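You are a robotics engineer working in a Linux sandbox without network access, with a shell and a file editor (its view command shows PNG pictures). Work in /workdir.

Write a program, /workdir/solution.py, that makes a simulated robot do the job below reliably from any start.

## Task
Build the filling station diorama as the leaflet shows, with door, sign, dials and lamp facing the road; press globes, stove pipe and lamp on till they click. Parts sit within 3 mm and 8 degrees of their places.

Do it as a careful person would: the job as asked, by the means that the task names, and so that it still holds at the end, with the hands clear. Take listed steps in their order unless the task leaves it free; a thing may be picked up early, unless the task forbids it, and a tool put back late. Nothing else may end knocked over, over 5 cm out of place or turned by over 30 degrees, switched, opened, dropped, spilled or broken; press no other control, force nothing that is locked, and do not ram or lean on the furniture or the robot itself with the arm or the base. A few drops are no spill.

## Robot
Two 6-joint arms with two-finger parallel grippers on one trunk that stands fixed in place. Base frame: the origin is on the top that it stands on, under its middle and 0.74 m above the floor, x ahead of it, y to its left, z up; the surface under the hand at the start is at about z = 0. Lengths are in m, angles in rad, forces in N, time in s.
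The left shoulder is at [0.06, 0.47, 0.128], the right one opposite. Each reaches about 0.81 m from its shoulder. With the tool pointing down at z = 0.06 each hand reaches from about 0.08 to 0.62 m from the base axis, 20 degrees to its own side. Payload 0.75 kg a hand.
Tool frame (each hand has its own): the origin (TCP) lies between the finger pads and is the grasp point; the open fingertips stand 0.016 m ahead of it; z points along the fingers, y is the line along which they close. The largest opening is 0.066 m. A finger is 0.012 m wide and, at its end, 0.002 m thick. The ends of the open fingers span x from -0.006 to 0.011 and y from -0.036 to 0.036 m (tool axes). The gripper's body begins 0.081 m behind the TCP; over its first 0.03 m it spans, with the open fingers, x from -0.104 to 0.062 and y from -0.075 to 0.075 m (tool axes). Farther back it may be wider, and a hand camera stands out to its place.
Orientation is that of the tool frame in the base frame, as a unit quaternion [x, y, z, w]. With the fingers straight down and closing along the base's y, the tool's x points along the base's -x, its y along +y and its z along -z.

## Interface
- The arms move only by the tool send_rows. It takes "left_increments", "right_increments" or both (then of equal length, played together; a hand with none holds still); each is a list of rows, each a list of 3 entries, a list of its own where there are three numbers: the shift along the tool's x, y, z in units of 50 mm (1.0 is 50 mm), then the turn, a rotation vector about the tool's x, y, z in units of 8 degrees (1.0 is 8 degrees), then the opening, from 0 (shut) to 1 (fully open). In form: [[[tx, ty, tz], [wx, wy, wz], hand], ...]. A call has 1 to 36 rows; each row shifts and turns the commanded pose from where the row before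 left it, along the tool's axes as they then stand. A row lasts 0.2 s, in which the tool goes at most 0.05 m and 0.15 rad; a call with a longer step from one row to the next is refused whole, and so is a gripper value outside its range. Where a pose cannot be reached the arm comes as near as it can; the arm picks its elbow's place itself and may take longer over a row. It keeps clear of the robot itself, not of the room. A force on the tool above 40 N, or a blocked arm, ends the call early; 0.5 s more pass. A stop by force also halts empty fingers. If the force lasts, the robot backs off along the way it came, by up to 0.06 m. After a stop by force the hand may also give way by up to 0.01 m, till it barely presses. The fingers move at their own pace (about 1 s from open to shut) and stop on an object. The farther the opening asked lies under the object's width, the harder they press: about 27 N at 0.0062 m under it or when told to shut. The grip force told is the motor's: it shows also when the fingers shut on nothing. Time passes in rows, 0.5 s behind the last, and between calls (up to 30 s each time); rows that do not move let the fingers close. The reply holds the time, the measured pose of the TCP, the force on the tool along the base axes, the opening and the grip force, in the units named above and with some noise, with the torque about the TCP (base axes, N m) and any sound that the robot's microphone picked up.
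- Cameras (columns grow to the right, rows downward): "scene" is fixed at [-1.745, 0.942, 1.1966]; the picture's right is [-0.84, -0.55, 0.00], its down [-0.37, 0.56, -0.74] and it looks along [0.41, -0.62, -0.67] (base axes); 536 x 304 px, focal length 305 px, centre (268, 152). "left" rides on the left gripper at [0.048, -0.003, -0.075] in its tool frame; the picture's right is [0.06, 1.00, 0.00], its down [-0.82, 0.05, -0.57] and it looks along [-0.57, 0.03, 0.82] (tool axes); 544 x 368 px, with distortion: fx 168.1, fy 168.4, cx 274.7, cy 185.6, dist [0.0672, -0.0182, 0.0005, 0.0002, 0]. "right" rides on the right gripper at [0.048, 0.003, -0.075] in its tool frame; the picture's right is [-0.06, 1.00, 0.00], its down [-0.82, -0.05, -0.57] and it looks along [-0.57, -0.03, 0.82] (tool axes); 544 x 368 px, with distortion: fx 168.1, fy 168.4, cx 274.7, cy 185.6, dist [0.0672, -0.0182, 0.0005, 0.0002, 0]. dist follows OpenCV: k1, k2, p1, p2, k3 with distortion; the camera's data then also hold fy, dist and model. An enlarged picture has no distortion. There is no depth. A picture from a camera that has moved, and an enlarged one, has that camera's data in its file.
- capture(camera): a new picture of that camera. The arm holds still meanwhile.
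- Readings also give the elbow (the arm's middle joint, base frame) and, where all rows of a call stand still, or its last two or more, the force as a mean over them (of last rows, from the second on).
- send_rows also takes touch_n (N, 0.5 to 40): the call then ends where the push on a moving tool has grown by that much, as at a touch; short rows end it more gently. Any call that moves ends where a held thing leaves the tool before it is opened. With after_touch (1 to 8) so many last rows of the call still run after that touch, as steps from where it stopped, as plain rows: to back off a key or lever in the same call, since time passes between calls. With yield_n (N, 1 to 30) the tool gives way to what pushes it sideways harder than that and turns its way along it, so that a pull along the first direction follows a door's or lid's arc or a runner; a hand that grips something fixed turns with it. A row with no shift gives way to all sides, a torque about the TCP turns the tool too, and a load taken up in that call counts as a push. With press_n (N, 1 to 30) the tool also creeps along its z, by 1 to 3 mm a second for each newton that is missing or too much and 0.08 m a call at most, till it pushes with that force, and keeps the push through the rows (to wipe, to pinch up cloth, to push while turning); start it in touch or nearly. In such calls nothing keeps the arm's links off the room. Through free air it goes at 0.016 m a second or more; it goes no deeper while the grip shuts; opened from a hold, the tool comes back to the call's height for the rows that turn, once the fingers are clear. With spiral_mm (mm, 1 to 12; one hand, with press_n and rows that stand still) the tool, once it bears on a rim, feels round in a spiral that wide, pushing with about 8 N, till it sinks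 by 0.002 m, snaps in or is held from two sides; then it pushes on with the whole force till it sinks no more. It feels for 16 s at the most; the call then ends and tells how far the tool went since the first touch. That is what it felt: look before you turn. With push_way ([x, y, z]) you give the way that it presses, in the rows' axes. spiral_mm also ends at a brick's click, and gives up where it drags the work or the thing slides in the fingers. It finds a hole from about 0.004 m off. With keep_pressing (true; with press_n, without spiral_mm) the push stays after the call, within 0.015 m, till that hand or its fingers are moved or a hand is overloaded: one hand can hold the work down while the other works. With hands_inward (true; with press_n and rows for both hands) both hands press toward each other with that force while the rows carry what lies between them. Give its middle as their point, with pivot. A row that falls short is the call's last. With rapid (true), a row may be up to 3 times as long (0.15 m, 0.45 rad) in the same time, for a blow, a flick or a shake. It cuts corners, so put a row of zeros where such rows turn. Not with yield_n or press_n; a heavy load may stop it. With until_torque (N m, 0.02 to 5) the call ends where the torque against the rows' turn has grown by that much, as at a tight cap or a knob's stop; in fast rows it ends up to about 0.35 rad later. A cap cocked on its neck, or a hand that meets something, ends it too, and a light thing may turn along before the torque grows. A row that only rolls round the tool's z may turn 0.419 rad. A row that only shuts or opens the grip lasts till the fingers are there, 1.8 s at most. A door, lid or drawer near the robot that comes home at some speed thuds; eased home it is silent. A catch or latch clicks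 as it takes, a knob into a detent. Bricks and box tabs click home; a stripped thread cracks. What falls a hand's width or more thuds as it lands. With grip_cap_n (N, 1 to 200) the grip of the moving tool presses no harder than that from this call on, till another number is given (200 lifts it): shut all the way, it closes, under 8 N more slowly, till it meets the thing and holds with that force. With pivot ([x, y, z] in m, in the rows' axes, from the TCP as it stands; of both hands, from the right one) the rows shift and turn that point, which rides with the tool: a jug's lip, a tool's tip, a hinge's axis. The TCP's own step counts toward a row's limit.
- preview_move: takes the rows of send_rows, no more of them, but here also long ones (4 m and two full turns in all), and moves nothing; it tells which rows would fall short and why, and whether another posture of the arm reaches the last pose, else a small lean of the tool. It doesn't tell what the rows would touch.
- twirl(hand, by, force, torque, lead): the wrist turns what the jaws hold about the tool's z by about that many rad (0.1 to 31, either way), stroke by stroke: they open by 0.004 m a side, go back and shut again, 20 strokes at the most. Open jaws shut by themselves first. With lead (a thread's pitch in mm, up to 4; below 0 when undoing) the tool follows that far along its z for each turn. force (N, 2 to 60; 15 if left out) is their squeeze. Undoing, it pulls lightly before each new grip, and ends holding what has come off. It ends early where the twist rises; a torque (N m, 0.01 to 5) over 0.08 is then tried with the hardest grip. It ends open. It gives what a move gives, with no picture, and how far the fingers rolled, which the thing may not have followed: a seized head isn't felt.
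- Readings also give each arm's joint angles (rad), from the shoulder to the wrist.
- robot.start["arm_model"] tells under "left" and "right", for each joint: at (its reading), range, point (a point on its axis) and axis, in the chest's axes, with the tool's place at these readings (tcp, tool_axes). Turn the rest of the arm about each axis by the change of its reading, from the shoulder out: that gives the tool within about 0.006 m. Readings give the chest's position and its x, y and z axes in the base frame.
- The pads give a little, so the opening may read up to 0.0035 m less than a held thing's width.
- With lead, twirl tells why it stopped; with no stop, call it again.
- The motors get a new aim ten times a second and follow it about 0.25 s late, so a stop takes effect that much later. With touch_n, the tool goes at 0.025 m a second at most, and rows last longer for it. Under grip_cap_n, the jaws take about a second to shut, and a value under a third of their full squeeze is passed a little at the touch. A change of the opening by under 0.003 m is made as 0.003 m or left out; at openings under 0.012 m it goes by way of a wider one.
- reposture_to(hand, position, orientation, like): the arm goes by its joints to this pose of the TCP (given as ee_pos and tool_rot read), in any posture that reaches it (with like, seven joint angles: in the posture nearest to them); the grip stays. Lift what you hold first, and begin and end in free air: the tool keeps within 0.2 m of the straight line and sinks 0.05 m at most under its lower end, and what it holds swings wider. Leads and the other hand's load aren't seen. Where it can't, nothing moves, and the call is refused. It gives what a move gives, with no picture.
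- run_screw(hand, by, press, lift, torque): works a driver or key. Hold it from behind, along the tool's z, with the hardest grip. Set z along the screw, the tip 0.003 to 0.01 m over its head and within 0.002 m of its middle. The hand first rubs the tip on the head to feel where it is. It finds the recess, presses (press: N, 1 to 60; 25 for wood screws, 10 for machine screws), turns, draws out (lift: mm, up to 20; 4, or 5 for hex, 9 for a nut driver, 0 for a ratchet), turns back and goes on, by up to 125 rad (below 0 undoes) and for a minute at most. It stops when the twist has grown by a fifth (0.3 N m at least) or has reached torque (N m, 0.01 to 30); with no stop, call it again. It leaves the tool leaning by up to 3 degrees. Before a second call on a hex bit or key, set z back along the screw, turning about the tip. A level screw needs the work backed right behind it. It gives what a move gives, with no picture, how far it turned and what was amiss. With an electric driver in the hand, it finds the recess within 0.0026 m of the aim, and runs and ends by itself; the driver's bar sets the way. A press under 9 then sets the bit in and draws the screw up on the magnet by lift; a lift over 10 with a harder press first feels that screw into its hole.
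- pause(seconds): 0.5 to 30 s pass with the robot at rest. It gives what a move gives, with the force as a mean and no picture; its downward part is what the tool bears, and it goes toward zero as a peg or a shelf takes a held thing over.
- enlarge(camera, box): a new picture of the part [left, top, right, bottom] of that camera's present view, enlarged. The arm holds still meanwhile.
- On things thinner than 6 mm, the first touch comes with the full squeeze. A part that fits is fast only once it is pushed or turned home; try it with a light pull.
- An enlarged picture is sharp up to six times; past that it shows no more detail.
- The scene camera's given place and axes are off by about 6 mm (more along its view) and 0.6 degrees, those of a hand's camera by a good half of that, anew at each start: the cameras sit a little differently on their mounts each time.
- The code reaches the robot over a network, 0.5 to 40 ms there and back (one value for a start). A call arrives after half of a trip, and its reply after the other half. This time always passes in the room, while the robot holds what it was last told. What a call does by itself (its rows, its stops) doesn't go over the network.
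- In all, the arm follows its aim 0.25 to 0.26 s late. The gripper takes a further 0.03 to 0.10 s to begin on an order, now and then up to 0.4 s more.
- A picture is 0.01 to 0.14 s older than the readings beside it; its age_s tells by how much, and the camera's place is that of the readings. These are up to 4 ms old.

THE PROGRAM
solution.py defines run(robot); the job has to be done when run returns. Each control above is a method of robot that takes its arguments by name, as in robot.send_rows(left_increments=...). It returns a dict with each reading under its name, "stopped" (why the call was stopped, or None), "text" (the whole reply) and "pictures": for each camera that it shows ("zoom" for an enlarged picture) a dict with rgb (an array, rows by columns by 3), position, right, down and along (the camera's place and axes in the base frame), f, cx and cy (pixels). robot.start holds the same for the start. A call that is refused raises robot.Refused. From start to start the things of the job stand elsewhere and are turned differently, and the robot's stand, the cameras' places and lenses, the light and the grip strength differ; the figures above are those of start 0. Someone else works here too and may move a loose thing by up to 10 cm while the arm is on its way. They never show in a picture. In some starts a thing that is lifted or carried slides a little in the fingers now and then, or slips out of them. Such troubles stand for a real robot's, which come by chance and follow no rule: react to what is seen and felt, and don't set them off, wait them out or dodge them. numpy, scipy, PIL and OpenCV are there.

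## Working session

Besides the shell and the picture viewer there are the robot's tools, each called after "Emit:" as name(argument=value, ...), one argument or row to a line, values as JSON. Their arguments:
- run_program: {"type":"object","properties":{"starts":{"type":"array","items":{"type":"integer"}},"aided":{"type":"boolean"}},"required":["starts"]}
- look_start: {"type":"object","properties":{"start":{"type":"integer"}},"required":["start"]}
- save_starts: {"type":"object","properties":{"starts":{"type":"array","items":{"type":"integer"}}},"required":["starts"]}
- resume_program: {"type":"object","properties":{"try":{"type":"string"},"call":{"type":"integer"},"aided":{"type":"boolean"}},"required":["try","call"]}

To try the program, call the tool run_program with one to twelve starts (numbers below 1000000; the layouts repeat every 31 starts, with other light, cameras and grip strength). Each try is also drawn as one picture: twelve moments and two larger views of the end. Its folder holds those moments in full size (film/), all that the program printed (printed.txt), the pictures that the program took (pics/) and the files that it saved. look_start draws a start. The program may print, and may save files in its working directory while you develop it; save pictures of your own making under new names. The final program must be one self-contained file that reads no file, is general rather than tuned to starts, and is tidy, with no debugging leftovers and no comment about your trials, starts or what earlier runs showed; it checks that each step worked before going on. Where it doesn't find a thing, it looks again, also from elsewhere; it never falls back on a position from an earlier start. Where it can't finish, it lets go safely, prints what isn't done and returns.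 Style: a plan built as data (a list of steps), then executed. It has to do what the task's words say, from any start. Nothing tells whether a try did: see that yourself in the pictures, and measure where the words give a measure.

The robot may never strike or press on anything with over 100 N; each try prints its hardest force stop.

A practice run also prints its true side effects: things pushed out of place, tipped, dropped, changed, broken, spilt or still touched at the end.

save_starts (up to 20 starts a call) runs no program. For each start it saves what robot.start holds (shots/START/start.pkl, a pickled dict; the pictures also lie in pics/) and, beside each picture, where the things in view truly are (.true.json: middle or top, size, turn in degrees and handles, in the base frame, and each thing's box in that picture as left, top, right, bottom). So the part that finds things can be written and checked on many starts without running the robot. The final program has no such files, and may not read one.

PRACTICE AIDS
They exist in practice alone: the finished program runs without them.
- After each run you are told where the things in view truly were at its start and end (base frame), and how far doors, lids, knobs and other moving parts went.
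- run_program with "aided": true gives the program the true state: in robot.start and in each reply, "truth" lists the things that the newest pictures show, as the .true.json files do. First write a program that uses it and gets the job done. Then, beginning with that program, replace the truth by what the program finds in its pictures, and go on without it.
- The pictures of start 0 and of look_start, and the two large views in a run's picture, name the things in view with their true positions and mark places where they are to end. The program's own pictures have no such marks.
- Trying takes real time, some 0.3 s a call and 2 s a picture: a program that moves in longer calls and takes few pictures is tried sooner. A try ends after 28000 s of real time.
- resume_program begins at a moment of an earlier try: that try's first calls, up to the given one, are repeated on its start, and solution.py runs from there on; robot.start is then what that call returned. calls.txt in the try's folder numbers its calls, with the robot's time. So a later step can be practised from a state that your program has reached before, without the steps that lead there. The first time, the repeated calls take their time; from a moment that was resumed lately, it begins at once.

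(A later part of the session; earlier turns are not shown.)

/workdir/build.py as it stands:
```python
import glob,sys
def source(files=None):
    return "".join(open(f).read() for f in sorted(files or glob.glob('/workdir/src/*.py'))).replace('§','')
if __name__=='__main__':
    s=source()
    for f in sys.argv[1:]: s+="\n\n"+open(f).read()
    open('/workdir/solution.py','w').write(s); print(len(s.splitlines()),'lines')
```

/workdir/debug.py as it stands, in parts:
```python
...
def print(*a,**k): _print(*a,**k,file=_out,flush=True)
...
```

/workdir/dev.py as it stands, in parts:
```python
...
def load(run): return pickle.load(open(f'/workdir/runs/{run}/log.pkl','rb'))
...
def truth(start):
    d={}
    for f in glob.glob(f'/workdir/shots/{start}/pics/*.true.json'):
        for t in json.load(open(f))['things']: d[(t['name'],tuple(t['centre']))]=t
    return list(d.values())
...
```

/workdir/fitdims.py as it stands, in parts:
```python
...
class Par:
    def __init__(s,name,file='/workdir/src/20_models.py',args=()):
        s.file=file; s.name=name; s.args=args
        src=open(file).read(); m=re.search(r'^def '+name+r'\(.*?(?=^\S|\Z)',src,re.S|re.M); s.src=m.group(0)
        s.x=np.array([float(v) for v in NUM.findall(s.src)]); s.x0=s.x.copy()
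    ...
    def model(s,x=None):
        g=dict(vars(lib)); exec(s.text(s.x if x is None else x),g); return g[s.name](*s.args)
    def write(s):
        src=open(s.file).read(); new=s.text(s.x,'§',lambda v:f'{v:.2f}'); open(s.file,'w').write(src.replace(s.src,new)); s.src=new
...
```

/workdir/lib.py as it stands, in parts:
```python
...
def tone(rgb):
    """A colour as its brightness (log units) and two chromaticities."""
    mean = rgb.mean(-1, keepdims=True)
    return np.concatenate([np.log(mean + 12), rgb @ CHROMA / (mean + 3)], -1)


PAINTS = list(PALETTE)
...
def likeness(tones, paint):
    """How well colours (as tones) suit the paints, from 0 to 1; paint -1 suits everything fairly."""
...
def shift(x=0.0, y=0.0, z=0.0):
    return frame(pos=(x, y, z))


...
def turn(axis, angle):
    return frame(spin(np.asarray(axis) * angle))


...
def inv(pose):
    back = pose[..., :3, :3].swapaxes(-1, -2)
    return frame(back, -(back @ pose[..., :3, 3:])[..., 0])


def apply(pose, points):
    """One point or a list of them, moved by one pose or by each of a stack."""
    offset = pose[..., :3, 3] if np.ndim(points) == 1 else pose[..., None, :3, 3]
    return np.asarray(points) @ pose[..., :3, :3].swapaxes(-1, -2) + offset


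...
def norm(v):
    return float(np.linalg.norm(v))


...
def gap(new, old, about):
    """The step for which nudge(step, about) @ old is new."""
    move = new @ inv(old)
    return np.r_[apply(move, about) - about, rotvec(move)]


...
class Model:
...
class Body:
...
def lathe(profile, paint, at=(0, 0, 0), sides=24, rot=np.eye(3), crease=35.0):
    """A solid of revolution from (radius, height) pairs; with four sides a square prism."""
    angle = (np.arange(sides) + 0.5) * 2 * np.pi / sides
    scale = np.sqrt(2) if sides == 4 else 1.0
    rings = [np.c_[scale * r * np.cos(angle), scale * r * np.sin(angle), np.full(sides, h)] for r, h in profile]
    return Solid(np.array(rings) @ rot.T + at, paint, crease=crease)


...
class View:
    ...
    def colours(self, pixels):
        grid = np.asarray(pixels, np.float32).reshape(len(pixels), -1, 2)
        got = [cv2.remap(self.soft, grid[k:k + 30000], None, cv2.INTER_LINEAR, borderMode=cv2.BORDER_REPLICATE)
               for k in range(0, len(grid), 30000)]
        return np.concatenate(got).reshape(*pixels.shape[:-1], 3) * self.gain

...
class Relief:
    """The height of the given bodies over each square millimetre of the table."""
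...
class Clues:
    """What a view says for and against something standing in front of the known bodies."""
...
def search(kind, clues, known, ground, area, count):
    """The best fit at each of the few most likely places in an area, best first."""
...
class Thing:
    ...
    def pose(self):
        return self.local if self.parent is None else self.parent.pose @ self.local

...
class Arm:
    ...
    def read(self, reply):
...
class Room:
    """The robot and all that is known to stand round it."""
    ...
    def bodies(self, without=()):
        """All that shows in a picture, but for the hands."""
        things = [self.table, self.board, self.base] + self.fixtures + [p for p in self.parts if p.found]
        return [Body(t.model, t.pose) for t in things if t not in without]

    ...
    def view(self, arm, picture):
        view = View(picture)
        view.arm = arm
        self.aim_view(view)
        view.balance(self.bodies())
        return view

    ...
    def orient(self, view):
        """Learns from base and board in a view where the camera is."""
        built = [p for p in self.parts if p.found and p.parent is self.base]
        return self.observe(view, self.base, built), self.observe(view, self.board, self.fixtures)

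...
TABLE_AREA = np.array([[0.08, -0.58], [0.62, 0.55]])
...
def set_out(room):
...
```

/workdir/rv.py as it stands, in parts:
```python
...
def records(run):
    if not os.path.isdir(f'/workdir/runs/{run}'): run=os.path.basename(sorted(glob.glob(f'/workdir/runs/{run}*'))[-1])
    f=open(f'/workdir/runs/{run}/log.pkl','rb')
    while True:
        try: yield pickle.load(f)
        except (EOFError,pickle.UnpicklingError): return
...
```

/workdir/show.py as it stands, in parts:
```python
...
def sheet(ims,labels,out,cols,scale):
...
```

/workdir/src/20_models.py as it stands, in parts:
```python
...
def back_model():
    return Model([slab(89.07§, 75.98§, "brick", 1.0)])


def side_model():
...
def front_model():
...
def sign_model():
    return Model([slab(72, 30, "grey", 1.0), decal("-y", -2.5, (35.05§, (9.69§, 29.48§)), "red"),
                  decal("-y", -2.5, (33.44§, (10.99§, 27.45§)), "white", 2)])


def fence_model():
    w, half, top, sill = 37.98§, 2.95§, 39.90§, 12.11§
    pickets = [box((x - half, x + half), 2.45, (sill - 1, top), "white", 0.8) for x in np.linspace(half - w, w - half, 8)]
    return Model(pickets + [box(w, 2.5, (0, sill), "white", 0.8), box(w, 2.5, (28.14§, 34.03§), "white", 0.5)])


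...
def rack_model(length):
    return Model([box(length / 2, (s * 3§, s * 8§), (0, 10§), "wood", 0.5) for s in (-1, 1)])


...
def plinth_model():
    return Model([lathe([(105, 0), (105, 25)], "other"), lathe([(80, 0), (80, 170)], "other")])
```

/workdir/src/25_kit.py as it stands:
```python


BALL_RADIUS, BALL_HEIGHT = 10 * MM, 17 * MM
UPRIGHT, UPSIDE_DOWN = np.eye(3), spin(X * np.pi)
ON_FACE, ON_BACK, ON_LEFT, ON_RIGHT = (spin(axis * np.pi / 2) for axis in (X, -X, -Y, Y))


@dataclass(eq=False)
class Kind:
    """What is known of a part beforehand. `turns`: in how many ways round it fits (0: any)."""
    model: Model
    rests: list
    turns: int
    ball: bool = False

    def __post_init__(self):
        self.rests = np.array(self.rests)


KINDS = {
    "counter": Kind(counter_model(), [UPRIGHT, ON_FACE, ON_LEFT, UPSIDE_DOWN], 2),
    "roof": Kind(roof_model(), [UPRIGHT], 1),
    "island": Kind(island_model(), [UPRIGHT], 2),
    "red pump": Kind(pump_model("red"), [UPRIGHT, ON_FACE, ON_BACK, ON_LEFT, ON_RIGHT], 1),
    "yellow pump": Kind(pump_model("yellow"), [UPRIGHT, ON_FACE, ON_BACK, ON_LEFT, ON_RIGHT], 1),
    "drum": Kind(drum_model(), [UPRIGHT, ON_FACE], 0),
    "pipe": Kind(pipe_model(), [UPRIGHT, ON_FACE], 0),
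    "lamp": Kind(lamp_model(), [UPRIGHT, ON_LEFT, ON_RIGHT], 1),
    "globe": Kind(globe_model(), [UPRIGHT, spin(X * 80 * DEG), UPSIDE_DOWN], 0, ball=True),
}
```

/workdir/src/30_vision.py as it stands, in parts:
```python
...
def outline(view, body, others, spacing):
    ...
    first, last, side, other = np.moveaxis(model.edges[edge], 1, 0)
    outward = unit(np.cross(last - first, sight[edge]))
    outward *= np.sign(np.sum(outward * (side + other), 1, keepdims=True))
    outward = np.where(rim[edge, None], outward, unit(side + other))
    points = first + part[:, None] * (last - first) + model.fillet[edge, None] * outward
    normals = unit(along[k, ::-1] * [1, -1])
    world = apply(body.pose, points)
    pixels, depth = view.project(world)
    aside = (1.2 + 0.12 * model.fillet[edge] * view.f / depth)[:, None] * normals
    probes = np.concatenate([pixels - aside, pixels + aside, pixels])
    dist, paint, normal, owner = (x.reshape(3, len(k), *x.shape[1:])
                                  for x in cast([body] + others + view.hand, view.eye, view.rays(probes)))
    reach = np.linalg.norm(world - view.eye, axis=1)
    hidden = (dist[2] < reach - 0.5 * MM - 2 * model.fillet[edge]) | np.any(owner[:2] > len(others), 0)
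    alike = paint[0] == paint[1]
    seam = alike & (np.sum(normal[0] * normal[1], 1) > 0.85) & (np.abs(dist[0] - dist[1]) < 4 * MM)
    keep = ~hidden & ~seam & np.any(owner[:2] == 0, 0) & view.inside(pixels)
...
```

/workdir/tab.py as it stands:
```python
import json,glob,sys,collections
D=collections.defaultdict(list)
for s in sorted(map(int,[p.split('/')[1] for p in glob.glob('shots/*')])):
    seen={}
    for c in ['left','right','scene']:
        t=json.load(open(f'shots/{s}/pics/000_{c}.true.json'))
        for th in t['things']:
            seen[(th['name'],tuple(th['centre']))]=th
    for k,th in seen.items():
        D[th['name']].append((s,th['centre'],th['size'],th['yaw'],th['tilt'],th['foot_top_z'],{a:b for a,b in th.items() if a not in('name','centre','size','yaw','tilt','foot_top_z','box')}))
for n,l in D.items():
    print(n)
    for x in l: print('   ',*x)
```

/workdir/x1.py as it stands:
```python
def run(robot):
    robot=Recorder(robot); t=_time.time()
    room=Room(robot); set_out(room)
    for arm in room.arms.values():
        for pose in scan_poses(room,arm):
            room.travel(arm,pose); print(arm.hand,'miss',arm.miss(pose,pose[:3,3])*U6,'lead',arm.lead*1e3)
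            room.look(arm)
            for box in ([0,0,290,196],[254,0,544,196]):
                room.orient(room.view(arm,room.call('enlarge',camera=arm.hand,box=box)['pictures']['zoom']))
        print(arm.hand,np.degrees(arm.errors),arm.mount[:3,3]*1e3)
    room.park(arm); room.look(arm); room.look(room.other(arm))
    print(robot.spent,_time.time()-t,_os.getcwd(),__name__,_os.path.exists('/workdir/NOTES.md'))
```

View /workdir/v/a.png

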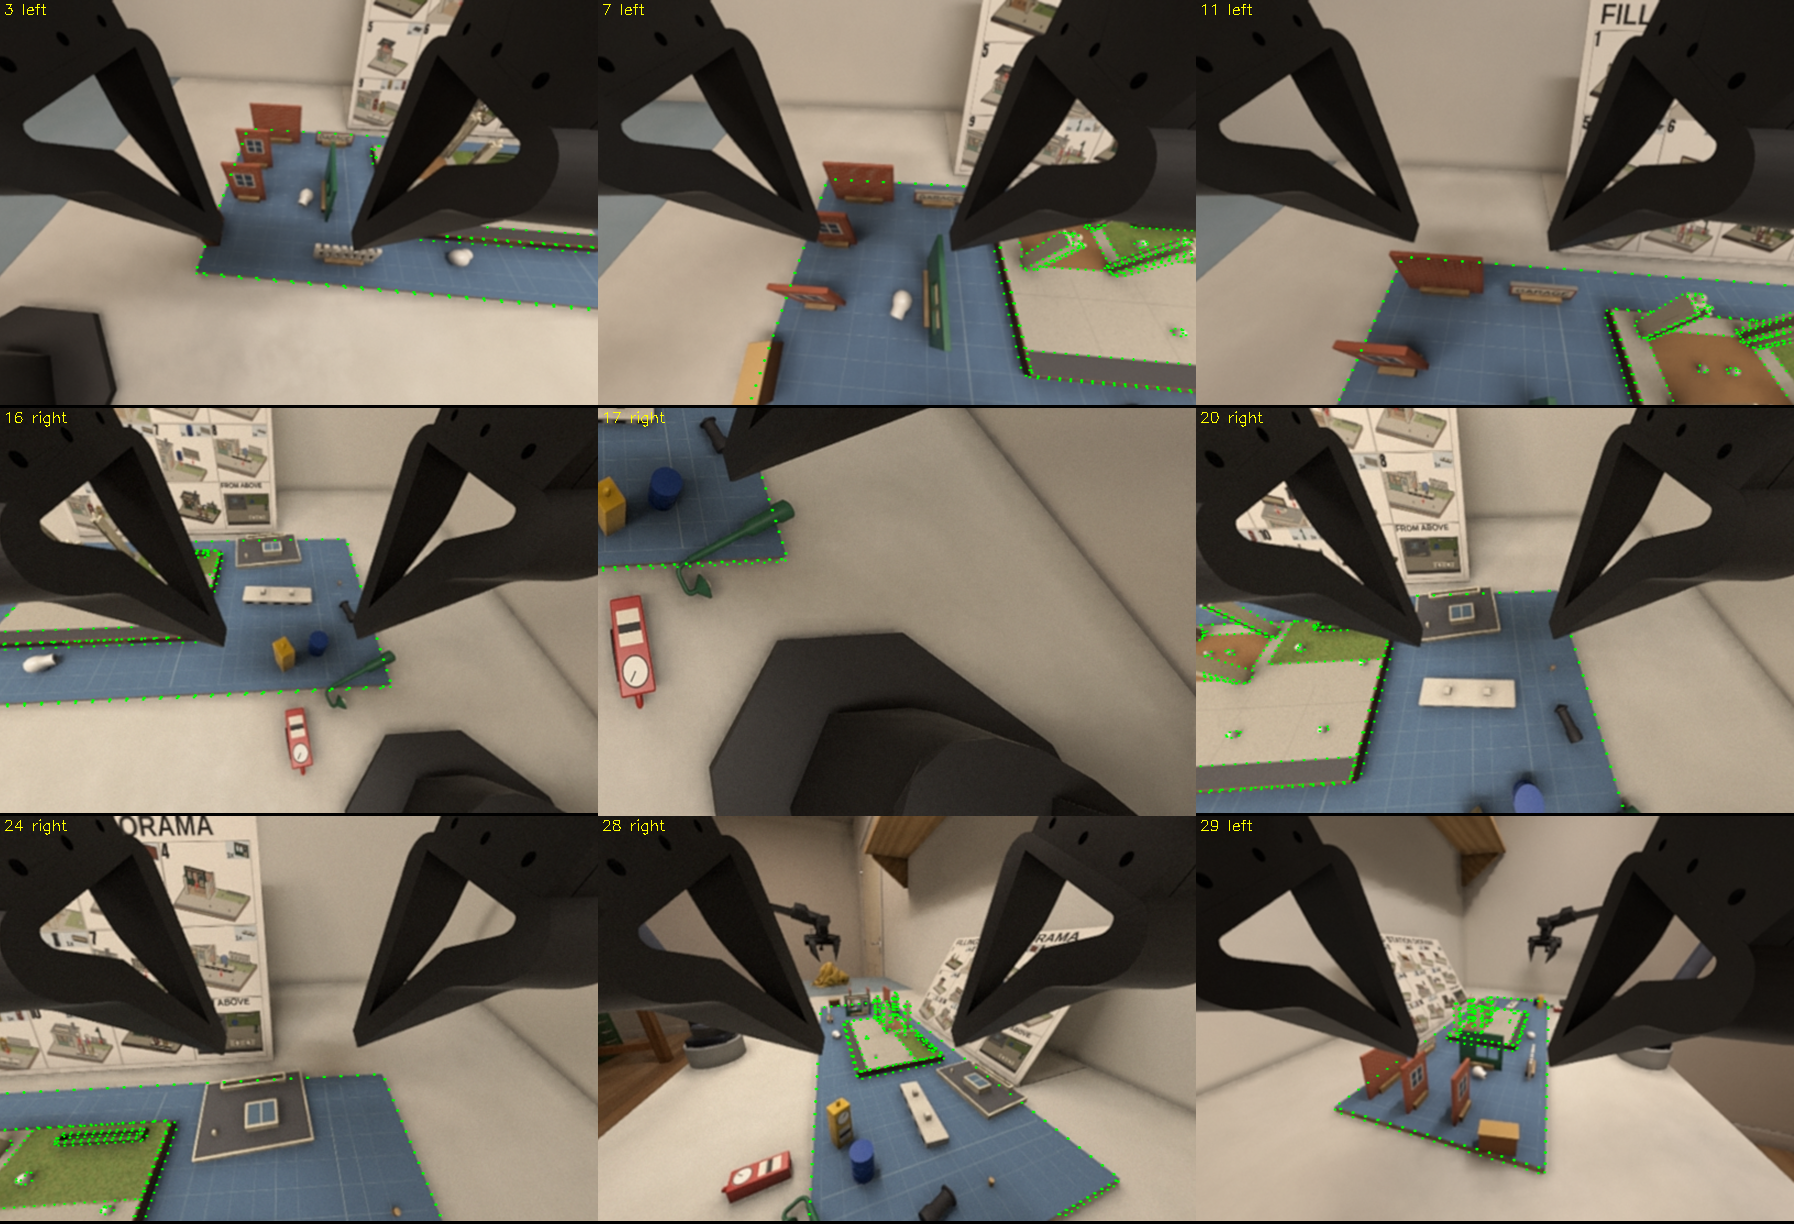

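```bash
cd /workdir; sed -i 's/aside = (1.2 + 0.12/aside = (1.8 + 0.12/' src/30_vision.py; python build.py debug.py x1.py; python tab.py 2>/dev/null | cut -c1-220 | head -40
```

```text
1546 lines
shop counter
    0 [0.271, 0.322, 0.024] [0.046, 0.02, 0.03] -171.0 0 [0.009, 0.039] {}
    1 [0.2, 0.306, 0.021] [0.046, 0.02, 0.03] -158.0 15 [0.0, 0.041] {}
    2 [0.176, 0.4, 0.01] [0.046, 0.02, 0.03] 7.0 88 [-0.001, 0.02] {}
    3 [0.225, 0.351, 0.024] [0.046, 0.02, 0.03] -94.0 0 [0.009, 0.039] {}
    4 [0.229, 0.295, 0.024] [0.046, 0.02, 0.03] 176.0 0 [0.009, 0.039] {}
    5 [0.319, 0.256, 0.024] [0.046, 0.02, 0.03] 100.0 0 [0.009, 0.039] {}
    6 [0.45, 0.315, 0.024] [0.046, 0.02, 0.03] 90.0 0 [0.009, 0.039] {}
    7 [0.184, 0.345, 0.01] [0.046, 0.02, 0.03] 129.0 88 [-0.001, 0.02] {}
    8 [0.444, 0.324, 0.024] [0.046, 0.02, 0.03] 81.0 0 [0.009, 0.039] {}
    9 [0.177, 0.346, 0.024] [0.046, 0.02, 0.03] -4.0 0 [0.009, 0.039] {}
    10 [0.201, 0.233, 0.021] [0.046, 0.02, 0.03] -43.0 16 [0.0, 0.042] {}
    11 [0.298, 0.358, 0.01] [0.046, 0.02, 0.03] -43.0 88 [-0.001, 0.02] {}
    12 [0.19, 0.335, 0.01] [0.046, 0.02, 0.03] 123.0 88 [-0.001, 0.02] {}
    13 [0.209, 0.413, 0.01] [0.046, 0.02, 0.03] 2.0 88 [-0.001, 0.02] {}
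    14 [0.241, 0.265, 0.024] [0.046, 0.02, 0.03] -14.0 0 [0.009, 0.039] {}
    15 [0.238, 0.406, 0.01] [0.046, 0.02, 0.03] 6.0 88 [-0.001, 0.02] {}
    16 [0.226, 0.394, 0.021] [0.046, 0.02, 0.03] 100.0 16 [0.0, 0.042] {}
    17 [0.248, 0.279, 0.024] [0.046, 0.02, 0.03] -108.0 0 [0.009, 0.039] {}
    18 [0.205, 0.194, 0.024] [0.046, 0.02, 0.03] 88.0 0 [0.009, 0.039] {}
    19 [0.204, 0.334, 0.021] [0.046, 0.02, 0.03] 174.0 18 [0.0, 0.043] {}
    20 [0.366, 0.267, 0.024] [0.046, 0.02, 0.03] -85.0 0 [0.009, 0.039] {}
    21 [0.203, 0.363, 0.024] [0.046, 0.02, 0.03] 133.0 0 [0.009, 0.039] {}
    22 [0.225, 0.331, 0.024] [0.046, 0.02, 0.03] -151.0 0 [0.009, 0.039] {}
    23 [0.216, 0.279, 0.024] [0.046, 0.02, 0.03] -116.0 0 [0.009, 0.039] {}
    24 [0.154, 0.297, 0.021] [0.046, 0.02, 0.03] 130.0 19 [0.0, 0.043] {}
    25 [0.203, 0.239, 0.024] [0.046, 0.02, 0.03] -27.0 0 [0.009, 0.039] {}
    26 [0.232, 0.395, 0.021] [0.046, 0.02, 0.03] -72.0 15 [0.0, 0.042] {}
    27 [0.253, 0.293, 0.024] [0.046, 0.02, 0.03] -15.0 0 [0.009, 0.039] {}
    28 [0.253, 0.321, 0.024] [0.046, 0.02, 0.03] -84.0 0 [0.009, 0.039] {}
    29 [0.438, 0.314, 0.024] [0.046, 0.02, 0.03] -73.0 0 [0.009, 0.039] {}
    30 [0.209, 0.345, 0.021] [0.046, 0.02, 0.03] 138.0 17 [0.0, 0.042] {}
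brick back wall
    0 [0.477, 0.261, 0.047] [0.089, 0.005, 0.076] -90.0 0 [0.009, 0.085] {}
    1 [0.477, 0.311, 0.047] [0.089, 0.005, 0.076] -90.0 0 [0.009, 0.085] {}
    2 [0.427, 0.311, 0.047] [0.089, 0.005, 0.076] -90.0 0 [0.009, 0.085] {}
    3 [0.427, 0.311, 0.047] [0.089, 0.005, 0.076] -90.0 0 [0.009, 0.085] {}
    4 [0.477, 0.311, 0.047] [0.089, 0.005, 0.076] -90.0 0 [0.009, 0.085] {}
    5 [0.427, 0.211, 0.047] [0.089, 0.005, 0.076] -90.0 0 [0.009, 0.085] {}
    6 [0.477, 0.311, 0.047] [0.089, 0.005, 0.076] -90.0 0 [0.009, 0.085] {}
```

Emit:
run_program(
  starts=[1,2,4,9,14,21,25,30],
)

```text
start 1: the program ran to its end; ended at 33 s after 29 calls; force stops 0; side effects: none; picture: runs/011_start1/film.png
truly, at the start (base frame, m): shop counter middle [0.2, 0.306, 0.021], turned -158.0 degrees; brick back wall middle [0.477, 0.311, 0.047], turned -90.0 degrees; brick side wall middle [0.405, 0.336, 0.047], turned -90.0 degrees; brick side wall middle [0.333, 0.336, 0.047], turned -90.0 degrees; shop front middle [0.345, 0.216, 0.047], turned 0.0 degrees; flat roof middle [0.458, -0.288, 0.02], turned 75.0 degrees; garage sign middle [0.477, 0.201, 0.024], turned -90.0 degrees; pump island middle [0.328, -0.232, 0.019], turned -83.0 degrees; red petrol pump middle [0.181, -0.257, 0.009], turned 121.0 degrees; yellow petrol pump middle [0.261, -0.178, 0.04], turned 101.0 degrees; oil drum middle [0.276, -0.438, 0.011], turned -176.0 degrees; picket fence middle [0.247, 0.196, 0.029], turned -90.0 degrees; stove pipe middle [0.254, -0.338, 0.017], turned -9.0 degrees; pump globe middle [0.193, 0.257, 0.009], turned 61.0 degrees; street lamp middle [0.391, -0.403, 0.014], turned -89.0 degrees; diorama base middle [0.375, -0.009,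 0.059], turned -90.0 degrees
truly, at the end (base frame, m): shop counter middle [0.2, 0.306, 0.021], turned -158.0 degrees; brick back wall middle [0.477, 0.311, 0.047], turned -90.0 degrees; brick side wall middle [0.405, 0.336, 0.047], turned -90.0 degrees; brick side wall middle [0.333, 0.336, 0.047], turned -90.0 degrees; shop front middle [0.345, 0.216, 0.047], turned 0.0 degrees; flat roof middle [0.458, -0.288, 0.02], turned 75.0 degrees; garage sign middle [0.477, 0.201, 0.024], turned -90.0 degrees; pump island middle [0.328, -0.232, 0.019], turned -83.0 degrees; red petrol pump middle [0.181, -0.257, 0.009], turned 121.0 degrees; yellow petrol pump middle [0.261, -0.178, 0.04], turned 101.0 degrees; oil drum middle [0.276, -0.438, 0.011], turned -176.0 degrees; picket fence middle [0.247, 0.196, 0.029], turned -90.0 degrees; stove pipe middle [0.254, -0.338, 0.017], turned -9.0 degrees; pump globe middle [0.193, 0.257, 0.009], turned 61.0 degrees; pump globe middle [0.188, -0.2, 0.009], turned 23.0 degrees; street lamp middle [0.391, -0.403, 0.014], turned -89.0 degrees

start 2: the program ran to its end; ended at 33 s after 29 calls; force stops 0; side effects: none; picture: runs/011_start2/film.png
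truly, at the start (base frame, m): shop counter middle [0.176, 0.4, 0.01], turned 7.0 degrees; brick back wall middle [0.427, 0.311, 0.047], turned -90.0 degrees; brick side wall middle [0.355, 0.336, 0.047], turned -90.0 degrees; brick side wall middle [0.283, 0.336, 0.047], turned -90.0 degrees; shop front middle [0.295, 0.216, 0.047], turned 0.0 degrees; flat roof middle [0.407, -0.259, 0.02], turned -88.0 degrees; garage sign middle [0.427, 0.201, 0.024], turned -90.0 degrees; pump island middle [0.286, -0.255, 0.019], turned 64.0 degrees; red petrol pump middle [0.2, -0.073, 0.04], turned -21.0 degrees; yellow petrol pump middle [0.176, -0.115, 0.04], turned 43.0 degrees; oil drum middle [0.22, -0.336, 0.025], turned -54.0 degrees; stove pipe middle [0.289, -0.374, 0.017], turned 165.0 degrees; pump globe middle [0.289, 0.162, 0.018], turned -11.0 degrees; street lamp middle [0.343, -0.398, 0.013], turned -85.0 degrees; diorama base middle [0.325, -0.009, 0.059], turned -90.0 degrees; blue project board middle [0.315, -0.009, 0.01], turned -90.0 degrees
truly, at the end (base frame, m): shop counter middle [0.176, 0.4, 0.01], turned 7.0 degrees; brick back wall middle [0.427, 0.311, 0.047], turned -90.0 degrees; brick side wall middle [0.355, 0.336, 0.047], turned -90.0 degrees; brick side wall middle [0.283, 0.336, 0.047], turned -90.0 degrees; shop front middle [0.295, 0.216, 0.047], turned 0.0 degrees; flat roof middle [0.407, -0.259, 0.02], turned -88.0 degrees; garage sign middle [0.427, 0.201, 0.024], turned -90.0 degrees; pump island middle [0.286, -0.255, 0.019], turned 64.0 degrees; red petrol pump middle [0.2, -0.073, 0.04], turned -21.0 degrees; yellow petrol pump middle [0.176, -0.115, 0.04], turned 43.0 degrees; oil drum middle [0.22, -0.336, 0.025],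 turned -54.0 degrees; picket fence middle [0.197, 0.196, 0.029], turned -90.0 degrees; stove pipe middle [0.289, -0.374, 0.017], turned 165.0 degrees; pump globe middle [0.189, -0.207, 0.018], turned -47.0 degrees; pump globe middle [0.289, 0.162, 0.018], turned -11.0 degrees; street lamp middle [0.343, -0.398, 0.013], turned -85.0 degrees

start 4: the program ran to its end; ended at 33 s after 29 calls; force stops 0; side effects: none; picture: runs/011_start4/film.png
truly, at the start (base frame, m): shop counter middle [0.229, 0.295, 0.024], turned 176.0 degrees; brick back wall middle [0.477, 0.311, 0.047], turned -90.0 degrees; brick side wall middle [0.405, 0.336, 0.047], turned -90.0 degrees; brick side wall middle [0.333, 0.336, 0.047], turned -90.0 degrees; shop front middle [0.345, 0.216, 0.047], turned 0.0 degrees; flat roof middle [0.457, -0.259, 0.02], turned -88.0 degrees; garage sign middle [0.477, 0.201, 0.024], turned -90.0 degrees; pump island middle [0.344, -0.243, 0.019], turned 106.0 degrees; red petrol pump middle [0.178, -0.077, 0.009], turned -86.0 degrees; yellow petrol pump middle [0.261, -0.265, 0.04], turned 75.0 degrees; oil drum middle [0.329, -0.437, 0.012], turned -174.0 degrees; picket fence middle [0.247, 0.196, 0.029], turned -90.0 degrees; stove pipe middle [0.44, -0.406, 0.013], turned 165.0 degrees; pump globe middle [0.233, -0.151, 0.018], turned 100.0 degrees; pump globe middle [0.242, -0.105, 0.018], turned -50.0 degrees; street lamp middle [0.264, -0.404, 0.014], turned 0.0 degrees
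truly, at the end (base frame, m): shop counter middle [0.229, 0.295, 0.024], turned 176.0 degrees; brick back wall middle [0.477, 0.311, 0.047], turned -90.0 degrees; brick side wall middle [0.405, 0.336, 0.047], turned -90.0 degrees; brick side wall middle [0.333, 0.336, 0.047], turned -90.0 degrees; shop front middle [0.345, 0.216, 0.047], turned 0.0 degrees; flat roof middle [0.457, -0.259, 0.02], turned -88.0 degrees; garage sign middle [0.477, 0.201, 0.024], turned -90.0 degrees; pump island middle [0.344, -0.243, 0.019], turned 106.0 degrees; red petrol pump middle [0.178, -0.077, 0.009], turned -86.0 degrees; yellow petrol pump middle [0.261, -0.265, 0.04], turned 75.0 degrees; oil drum middle [0.329, -0.437, 0.012], turned -174.0 degrees; picket fence middle [0.247, 0.196, 0.029], turned -90.0 degrees; stove pipe middle [0.44, -0.406, 0.013], turned 165.0 degrees; pump globe middle [0.233, -0.151, 0.018], turned 100.0 degrees; pump globe middle [0.242, -0.105, 0.018], turned -50.0 degrees; street lamp middle [0.264, -0.404, 0.014], turned 0.0 degrees

start 9: the program ran to its end; ended at 32 s after 29 calls; force stops 0; side effects: none; picture: runs/011_start9/film.png
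truly, at the start (base frame, m): shop counter middle [0.177, 0.346, 0.024], turned -4.0 degrees; brick back wall middle [0.427, 0.311, 0.047], turned -90.0 degrees; brick side wall middle [0.355, 0.336, 0.047], turned -90.0 degrees; brick side wall middle [0.283, 0.336, 0.047], turned -90.0 degrees; shop front middle [0.295, 0.216, 0.047], turned 0.0 degrees; flat roof middle [0.407, -0.259, 0.02], turned -88.0 degrees; garage sign middle [0.427, 0.201, 0.024], turned -90.0 degrees; pump island middle [0.31, -0.254, 0.019], turned 86.0 degrees; red petrol pump middle [0.188, -0.25, 0.04], turned 80.0 degrees; yellow petrol pump middle [0.201, -0.163, 0.04], turned 74.0 degrees; oil drum middle [0.256, -0.389, 0.025], turned 89.0 degrees; picket fence middle [0.197, 0.196, 0.029], turned -90.0 degrees; stove pipe middle [0.44, -0.386, 0.017], turned -134.0 degrees; pump globe middle [0.231, 0.187, 0.018], turned -29.0 degrees; pump globe middle [0.181, -0.111, 0.018], turned 134.0 degrees; street lamp middle [0.37, -0.403, 0.013], turned -31.0 degrees
truly, at the end (base frame, m): shop counter middle [0.177, 0.346, 0.024], turned -4.0 degrees; brick back wall middle [0.427, 0.311, 0.047], turned -90.0 degrees; brick side wall middle [0.355, 0.336, 0.047], turned -90.0 degrees; brick side wall middle [0.283, 0.336, 0.047], turned -90.0 degrees; shop front middle [0.295, 0.216, 0.047], turned 0.0 degrees; flat roof middle [0.407, -0.259, 0.02], turned -88.0 degrees; garage sign middle [0.427, 0.201, 0.024], turned -90.0 degrees; pump island middle [0.31, -0.254, 0.019], turned 86.0 degrees; red petrol pump middle [0.188, -0.25, 0.04], turned 80.0 degrees; yellow petrol pump middle [0.201, -0.163, 0.04], turned 74.0 degrees; oil drum middle [0.256, -0.389, 0.025], turned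 89.0 degrees; picket fence middle [0.197, 0.196, 0.029], turned -90.0 degrees; stove pipe middle [0.44, -0.386, 0.017], turned -134.0 degrees; pump globe middle [0.231, 0.187, 0.018], turned -29.0 degrees; pump globe middle [0.181, -0.111, 0.018], turned 134.0 degrees; street lamp middle [0.37, -0.403, 0.013], turned -31.0 degrees

start 14: the program ran to its end; ended at 32 s after 29 calls; force stops 0; side effects: none; picture: runs/011_start14/film.png
truly, at the start (base frame, m): shop counter middle [0.241, 0.265, 0.024], turned -14.0 degrees; brick back wall middle [0.427, 0.261, 0.047], turned -90.0 degrees; brick side wall middle [0.355, 0.286, 0.047], turned -90.0 degrees; brick side wall middle [0.283, 0.286, 0.047], turned -90.0 degrees; shop front middle [0.295, 0.166, 0.047], turned 0.0 degrees; flat roof middle [0.407, -0.309, 0.02], turned -88.0 degrees; garage sign middle [0.427, 0.151, 0.024], turned -90.0 degrees; pump island middle [0.31, -0.304, 0.019], turned 86.0 degrees; red petrol pump middle [0.206, 0.043, 0.04], turned 43.0 degrees; yellow petrol pump middle [0.256, -0.33, 0.04], turned 122.0 degrees; picket fence middle [0.197, 0.146, 0.029], turned -90.0 degrees; street lamp middle [0.479, -0.382, 0.013], turned 57.0 degrees; diorama base middle [0.325, -0.059, 0.059], turned -90.0 degrees; blue project board middle [0.315, -0.059, 0.01], turned -90.0 degrees; diorama leaflet middle [0.587, -0.089, 0.133], turned -88.0 degrees
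truly, at the end (base frame, m): shop counter middle [0.241, 0.265, 0.024], turned -14.0 degrees; brick back wall middle [0.427, 0.261, 0.047], turned -90.0 degrees; brick side wall middle [0.355, 0.286, 0.047], turned -90.0 degrees; brick side wall middle [0.283, 0.286, 0.047], turned -90.0 degrees; shop front middle [0.295, 0.166, 0.047], turned 0.0 degrees; flat roof middle [0.407, -0.309, 0.02], turned -88.0 degrees; garage sign middle [0.427, 0.151, 0.024], turned -90.0 degrees; pump island middle [0.31, -0.304, 0.019], turned 86.0 degrees; red petrol pump middle [0.206, 0.043, 0.04], turned 43.0 degrees; yellow petrol pump middle [0.256, -0.33, 0.04], turned 122.0 degrees; oil drum middle [0.216, -0.381, 0.025], turned 12.0 degrees; picket fence middle [0.197, 0.146, 0.029], turned -90.0 degrees; pump globe middle [0.173, -0.24, 0.018], turned -166.0 degrees; pump globe middle [0.197, -0.15, 0.018], turned 155.0 degrees; street lamp middle [0.479, -0.382, 0.013], turned 57.0 degrees; diorama base middle [0.325, -0.059, 0.059], turned -90.0 degrees

start 21: the program ran to its end; ended at 33 s after 29 calls; force stops 0; side effects: none; picture: runs/011_start21/film.png
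truly, at the start (base frame, m): shop counter middle [0.203, 0.363, 0.024], turned 133.0 degrees; brick back wall middle [0.427, 0.311, 0.047], turned -90.0 degrees; brick side wall middle [0.355, 0.336, 0.047], turned -90.0 degrees; brick side wall middle [0.283, 0.336, 0.047], turned -90.0 degrees; shop front middle [0.295, 0.216, 0.047], turned 0.0 degrees; flat roof middle [0.407, -0.259, 0.02], turned -88.0 degrees; garage sign middle [0.427, 0.201, 0.024], turned -90.0 degrees; pump island middle [0.31, -0.254, 0.019], turned 86.0 degrees; yellow petrol pump middle [0.194, -0.183, 0.04], turned -20.0 degrees; oil drum middle [0.376, -0.368, 0.025], turned 3.0 degrees; picket fence middle [0.197, 0.196, 0.029], turned -90.0 degrees; pump globe middle [0.199, -0.223, 0.018], turned 153.0 degrees; street lamp middle [0.429, -0.368, 0.017], turned 140.0 degrees; diorama base middle [0.325, -0.009, 0.059], turned -90.0 degrees; blue project board middle [0.315, -0.009, 0.01], turned -90.0 degrees; diorama leaflet middle [0.589, -0.05, 0.133], turned -92.0 degrees
truly, at the end (base frame, m): shop counter middle [0.203, 0.363, 0.024], turned 133.0 degrees; brick back wall middle [0.427, 0.311, 0.047], turned -90.0 degrees; brick side wall middle [0.355, 0.336, 0.047], turned -90.0 degrees; brick side wall middle [0.283, 0.336, 0.047], turned -90.0 degrees; shop front middle [0.295, 0.216, 0.047], turned 0.0 degrees; flat roof middle [0.407, -0.259, 0.02], turned -88.0 degrees; garage sign middle [0.427, 0.201, 0.024], turned -90.0 degrees; pump island middle [0.31, -0.254, 0.019], turned 86.0 degrees; yellow petrol pump middle [0.194, -0.183, 0.04], turned -20.0 degrees; oil drum middle [0.376, -0.368, 0.025], turned 3.0 degrees; picket fence middle [0.197, 0.196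, 0.029], turned -90.0 degrees; stove pipe middle [0.173, -0.381, 0.017], turned 33.0 degrees; pump globe middle [0.199, -0.223, 0.018], turned 153.0 degrees; pump globe middle [0.118, 0.068, 0.009], turned -51.0 degrees; street lamp middle [0.429, -0.368, 0.017], turned 140.0 degrees

start 25: the program ran to its end; ended at 32 s after 29 calls; force stops 0; side effects: none; picture: runs/011_start25/film.png
truly, at the start (base frame, m): shop counter middle [0.203, 0.239, 0.024], turned -27.0 degrees; brick back wall middle [0.427, 0.261, 0.047], turned -90.0 degrees; brick side wall middle [0.355, 0.286, 0.047], turned -90.0 degrees; brick side wall middle [0.283, 0.286, 0.047], turned -90.0 degrees; shop front middle [0.295, 0.166, 0.047], turned 0.0 degrees; flat roof middle [0.407, -0.309, 0.02], turned -88.0 degrees; garage sign middle [0.427, 0.151, 0.024], turned -90.0 degrees; pump island middle [0.304, -0.292, 0.019], turned -50.0 degrees; red petrol pump middle [0.178, -0.316, 0.04], turned 138.0 degrees; yellow petrol pump middle [0.126, -0.168, 0.011], turned -6.0 degrees; oil drum middle [0.19, -0.439, 0.025], turned -54.0 degrees; picket fence middle [0.197, 0.146, 0.029], turned -90.0 degrees; stove pipe middle [0.471, -0.456, 0.013], turned -140.0 degrees; pump globe middle [0.184, 0.042, 0.018], turned -156.0 degrees; pump globe middle [0.18, -0.099, 0.018], turned -15.0 degrees; street lamp middle [0.264, -0.439, 0.017], turned 99.0 degrees
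truly, at the end (base frame, m): shop counter middle [0.203, 0.239, 0.024], turned -27.0 degrees; brick back wall middle [0.427, 0.261, 0.047], turned -90.0 degrees; brick side wall middle [0.355, 0.286, 0.047], turned -90.0 degrees; brick side wall middle [0.283, 0.286, 0.047], turned -90.0 degrees; shop front middle [0.295, 0.166, 0.047], turned 0.0 degrees; flat roof middle [0.407, -0.309, 0.02], turned -88.0 degrees; garage sign middle [0.427, 0.151, 0.024], turned -90.0 degrees; pump island middle [0.304, -0.292, 0.019], turned -50.0 degrees; red petrol pump middle [0.178, -0.316, 0.04], turned 138.0 degrees; yellow petrol pump middle [0.126, -0.168, 0.011], turned -6.0 degrees; oil drum middle [0.19, -0.439, 0.025], turned -54.0 degrees; picket fence middle [0.197, 0.146, 0.029], turned -90.0 degrees; stove pipe middle [0.471, -0.456, 0.013], turned -140.0 degrees; pump globe middle [0.184, 0.042, 0.018], turned -156.0 degrees; pump globe middle [0.18, -0.099, 0.018], turned -15.0 degrees; street lamp middle [0.264, -0.439, 0.017], turned 99.0 degrees

start 30: the program ran to its end; ended at 32 s after 29 calls; force stops 0; side effects: none; picture: runs/011_start30/film.png
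truly, at the start (base frame, m): shop counter middle [0.209, 0.345, 0.021], turned 138.0 degrees; brick back wall middle [0.427, 0.261, 0.047], turned -90.0 degrees; brick side wall middle [0.355, 0.286, 0.047], turned -90.0 degrees; brick side wall middle [0.283, 0.286, 0.047], turned -90.0 degrees; shop front middle [0.295, 0.166, 0.047], turned 0.0 degrees; flat roof middle [0.407, -0.309, 0.02], turned -88.0 degrees; garage sign middle [0.427, 0.151, 0.024], turned -90.0 degrees; pump island middle [0.31, -0.304, 0.019], turned 86.0 degrees; oil drum middle [0.274, -0.441, 0.025], turned 67.0 degrees; picket fence middle [0.197, 0.146, 0.029], turned -90.0 degrees; stove pipe middle [0.24, -0.357, 0.017], turned 93.0 degrees; street lamp middle [0.466, -0.442, 0.013], turned 20.0 degrees; diorama base middle [0.325, -0.059, 0.059], turned -90.0 degrees; blue project board middle [0.315, -0.059, 0.01], turned -90.0 degrees; diorama leaflet middle [0.601, -0.035, 0.133], turned -90.0 degrees
truly, at the end (base frame, m): shop counter middle [0.209, 0.345, 0.021], turned 138.0 degrees; brick back wall middle [0.427, 0.261, 0.047], turned -90.0 degrees; brick side wall middle [0.355, 0.286, 0.047], turned -90.0 degrees; brick side wall middle [0.283, 0.286, 0.047], turned -90.0 degrees; shop front middle [0.295, 0.166, 0.047], turned 0.0 degrees; flat roof middle [0.407, -0.309, 0.02], turned -88.0 degrees; garage sign middle [0.427, 0.151, 0.024], turned -90.0 degrees; pump island middle [0.31, -0.304, 0.019], turned 86.0 degrees; red petrol pump middle [0.188, -0.121, 0.04], turned -115.0 degrees; yellow petrol pump middle [0.172, -0.224, 0.04], turned -15.0 degrees; oil drum middle [0.274, -0.441, 0.025], turned 67.0 degrees; picket fence middle [0.197, 0.146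, 0.029], turned -90.0 degrees; stove pipe middle [0.24, -0.357, 0.017], turned 93.0 degrees; pump globe middle [0.117, 0.138, 0.009], turned -66.0 degrees; pump globe middle [0.18, -0.309, 0.018], turned -156.0 degrees; street lamp middle [0.466, -0.442, 0.013], turned 20.0 degrees
```

```bash
cd /workdir; for d in runs/011*; do tail -1 $d/dbg.txt | cut -c1-150; stat -c '%w %y' $d/dbg.txt; done
```

```text
{'send_rows': [9, 27.27060842514038], 'capture': [8, 11.010006666183472], 'enlarge': [12, 11.952698707580566]} 53.34104371070862 /workdir/runs/011_sta
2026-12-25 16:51:41.706309474 +0000 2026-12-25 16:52:35.078312025 +0000
{'send_rows': [9, 25.290778875350952], 'capture': [8, 12.768787622451782], 'enlarge': [12, 12.344462394714355]} 53.81805062294006 /workdir/runs/011_st
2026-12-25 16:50:59.950307477 +0000 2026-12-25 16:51:53.798310052 +0000
{'send_rows': [9, 30.12028455734253], 'capture': [8, 11.188844442367554], 'enlarge': [12, 10.668579816818237]} 54.984694480895996 /workdir/runs/011_st
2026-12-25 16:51:48.906309818 +0000 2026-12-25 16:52:43.934312448 +0000
{'send_rows': [9, 29.694156408309937], 'capture': [8, 10.718469142913818], 'enlarge': [12, 11.74286437034607]} 55.43772578239441 /workdir/runs/011_sta
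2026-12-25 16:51:53.122310019 +0000 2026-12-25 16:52:48.594312671 +0000
{'send_rows': [9, 27.003666400909424], 'capture': [8, 11.94692325592041], 'enlarge': [12, 10.69321870803833]} 53.085440158843994 /workdir/runs/011_sta
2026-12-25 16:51:48.466309797 +0000 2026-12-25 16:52:41.586312336 +0000
{'send_rows': [9, 25.35001540184021], 'capture': [8, 12.285864353179932], 'enlarge': [12, 12.449853658676147]} 53.86677360534668 /workdir/runs/011_sta
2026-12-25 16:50:59.426307452 +0000 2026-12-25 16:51:53.326310029 +0000
{'send_rows': [9, 25.424317598342896], 'capture': [8, 10.707336902618408], 'enlarge': [12, 13.71864938735962]} 53.228816747665405 /workdir/runs/011_st
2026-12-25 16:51:03.758307659 +0000 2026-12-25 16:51:57.022310206 +0000
{'send_rows': [9, 24.862606287002563], 'capture': [8, 12.514149188995361], 'enlarge': [12, 12.374778032302856]} 53.17559194564819 /workdir/runs/011_st
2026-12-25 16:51:00.750307516 +0000 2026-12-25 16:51:53.994310061 +0000
```

```bash
cd /workdir
python - <<'E'
s=open('/workdir/src/25_kit.py').read()
s=s.replace('''    ball: bool = False
''','''    ball: bool = False
    racked: bool = False
''').replace('''KINDS = {
''','''KINDS = {
    "front": Kind(front_model(), [UPRIGHT], 1, racked=True),
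    "back": Kind(back_model(), [UPRIGHT], 2, racked=True),
    "side": Kind(side_model(), [UPRIGHT], 2, racked=True),
    "sign": Kind(sign_model(), [UPRIGHT], 1, racked=True),
    "fence": Kind(fence_model(), [UPRIGHT], 2, racked=True),
''')
open('/workdir/src/25_kit.py','w').write(s)
s=open('/workdir/src/20_models.py').read()
s=s.replace('''    return Model([lathe([(105, 0), (105, 25)], "other"), lathe([(80, 0), (80, 170)], "other")])''','''    return Model([lathe([(105, 0), (105, 25)], "hand"), lathe([(80, 0), (80, 170)], "hand")])''')
open('/workdir/src/20_models.py','w').write(s)
E
cat > rp.py <<'E'
"replay helpers"
from rv import *
class Replay:
    class Refused(Exception): pass
    def __init__(s,run):
        R=list(records(run)); s.start=R[0][2]; s.calls=[r for r in R if r[1]=='call']; s.n=0
    def __getattr__(s,name):
        if name.startswith('__'): raise AttributeError(name)
        def call(**kw):
            while s.calls[s.n][2]!=name: s.n+=1
            s.n+=1; return s.calls[s.n-1][4]
        return call
TN={'front':'shop front','back':'brick back wall','side':'brick side wall','sign':'garage sign','fence':'picket fence','roof':'flat roof','island':'pump island','red pump':'red petrol pump','yellow pump':'yellow petrol pump','drum':'oil drum','pipe':'stove pipe','lamp':'street lamp','globe':'pump globe','counter':'shop counter'}
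def true_board(st):
    b=[t for t in truth(st%31) if t['name']=='brick back wall'][0]['centre']
    return shift(b[0]-.112,b[1]-.32,.009)@turn(Z,-np.pi/2)
def scanned(run):
    r=Replay(run); room=Room(r); V=dict(start=set_out(room),wide=[],zoom=[],park=[])
    for c in r.calls:
        if c[2]=='send_rows': room.call('send_rows')
        else:
            arm=room.arms[c[3]['camera']]; v=room.view(arm,list(c[4]['pictures'].values())[0]); room.orient(v); v.n=c[0]
            V['park' if c[0]>27 else 'wide' if c[2]=='capture' else 'zoom'].append(v)
    room.robot=None
    return room,V
RUNS=['010_start0']+[f'011_start{k}' for k in (1,2,4,9,14,21,25,30)]
if __name__=='__main__':
    for run in RUNS:
        room,V=scanned(run); pickle.dump((room,V),open(f'v/{run}.pkl','wb'))
        print(run,(gap(room.base.pose,room.board.pose@shift(y=.01),room.base.middle)[[0,1,5]]*[1000,1000,57.3]).round(1))
E
python rp.py
cat > t14.py <<'E'
from rp import *
ORDER=['front','back','side','side','roof','red pump','yellow pump','drum','counter','island','lamp','fence','sign','pipe','globe','globe']
def test(run,use,show=None):
    room,V=pickle.load(open(f'v/{run}.pkl','rb')); st=int(run.split('start')[1]); W=true_board(st)@inv(room.board.pose)
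    views=sum((V[k] for k in use),[]); known=room.bodies()+room.bounds[1:]; ground=Relief([room.board,room.base]); out=[]
    for k in ORDER:
        t=time.time(); clues=[Clues(v,known) for v in views]; t1=time.time()-t
        F=search(KINDS[k],clues,known,ground,TABLE_AREA,3); tr=[x for x in truth(st) if x['name']==TN[k]]
        err=lambda f:min([norm(apply(W@f.pose,KINDS[k].model.middle)-x['centre']) for x in tr] or [-1])*1000
        s=' | '.join(f'{err(f):5.1f} e{f.edges:.2f} c{f.colour:5.2f}' for f in F)
        if not F or err(F[0])>4 or show: print(st,k.ljust(11),s,f'  {t1:.1f} {time.time()-t:.1f}s')
        if F:
            known=known+[Body(KINDS[k].model,F[0].pose)]
            if KINDS[k].racked: known=known+[Body(rack_model((KINDS[k].model.high[0])*1200),F[0].pose)]
    return views,known
if __name__=='__main__':
    views,known=test(RUNS[0],['start','wide','park'],1)
E
python t14.py
```

```text
010_start0 [0.4 0.5 0.1]
011_start1 [0.2 0.1 0. ]
011_start2 [0.3 0.9 0.1]
011_start4 [-1.5  1.5  0.2]
011_start9 [ 1.6 -1.9  0.2]
011_start14 [ 0.3 -0.4  0.1]
011_start21 [ 0.2 -0.4  0.1]
011_start25 [ 1.  -1.2  0. ]
011_start30 [0.7 0.5 0.1]
0 front       475.8 e0.05 c-0.10 | 468.4 e0.04 c-0.12 | 451.2 e0.02 c-0.27   0.2 1.3s
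0 back         12.6 e0.16 c 0.25 |  34.9 e0.05 c-0.04 |  71.8 e0.02 c-0.29   0.2 0.8s
0 side        562.9 e0.02 c-0.21 | 593.2 e0.01 c-0.39   0.2 1.0s
0 side         87.8 e0.11 c-0.25 | 594.1 e0.01 c-0.10   0.2 0.9s
0 roof          1.0 e0.43 c 0.39 | 228.9 e0.11 c-0.15 | 347.5 e0.10 c-0.30   0.2 1.3s
0 red pump    201.0 e0.04 c 0.01 | 200.4 e0.05 c-0.05 | 343.7 e0.07 c-0.34   0.2 1.3s
0 yellow pump   2.0 e0.31 c 0.17 | 106.8 e0.03 c-0.23 | 315.0 e0.06 c-0.31   0.2 1.5s
0 drum          2.3 e0.37 c 0.13 |  82.0 e0.03 c-0.65 | 199.7 e0.01 c-0.62   0.2 1.1s
0 counter      74.2 e0.16 c-0.01 | 141.8 e0.14 c 0.00 | 272.6 e0.18 c-0.33   0.2 1.3s
0 island        2.0 e0.50 c 0.62 | 259.8 e0.28 c 0.04 | 190.2 e0.02 c-0.07   0.2 1.0s
0 lamp        599.6 e0.12 c-0.21 |  54.6 e0.04 c-0.61 | 451.9 e0.05 c-0.65   0.2 1.4s
0 fence       267.4 e0.20 c 0.04 | 213.1 e0.08 c-0.01 | 103.6 e0.09 c-0.09   0.2 0.9s
0 sign        223.3 e0.31 c-0.01 | 132.1 e0.11 c-0.03 | 635.7 e0.04 c-0.02   0.2 1.0s
0 pipe          1.4 e0.72 c 0.38 |   1.4 e0.70 c 0.33 | 435.5 e0.00 c 0.05   0.2 0.9s
0 globe         0.2 e0.59 c 0.41 |   3.2 e0.49 c 0.34 | 358.9 e0.13 c 0.07   0.2 13.5s
0 globe         3.2 e0.49 c 0.34 | 330.3 e0.27 c-0.00 | 358.9 e0.13 c 0.07   0.2 13.1s
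```

```bash
cd /workdir; cat > t15.py <<'E'
from rp import *
ims=[]
for run,k,i in(('010_start0','wide',1),('010_start0','wide',3),('011_start25','wide',0),('011_start25','wide',3)):
    room,V=pickle.load(open(f'v/{run}.pkl','rb')); v=V[k][i]
    px=np.stack(np.meshgrid(np.arange(544.),np.arange(368.)),-1); c=v.colours(px); t=tone(c)
    names=['table','mat','brick','green','red','yellow','blue','black','oak','walnut']
    L=np.stack([likeness(t,PAINTS.index(n)) for n in names],-1)
    cols=np.array([[255,255,255],[120,160,255],[200,100,0],[0,255,0],[255,0,0],[255,255,0],[0,0,255],[255,0,255],[255,190,120],[0,255,255]])
    o=cols[L.argmax(-1)]*L.max(-1)[...,None]
    ims+=[np.ascontiguousarray(np.clip(x,0,255).astype(np.uint8)[:250][::-1,::-1,::-1]) for x in(c,o)]
sheet(ims,range(8),'v/a.png',2,1.5)
E
python t15.py
```

```text
(no output)
```

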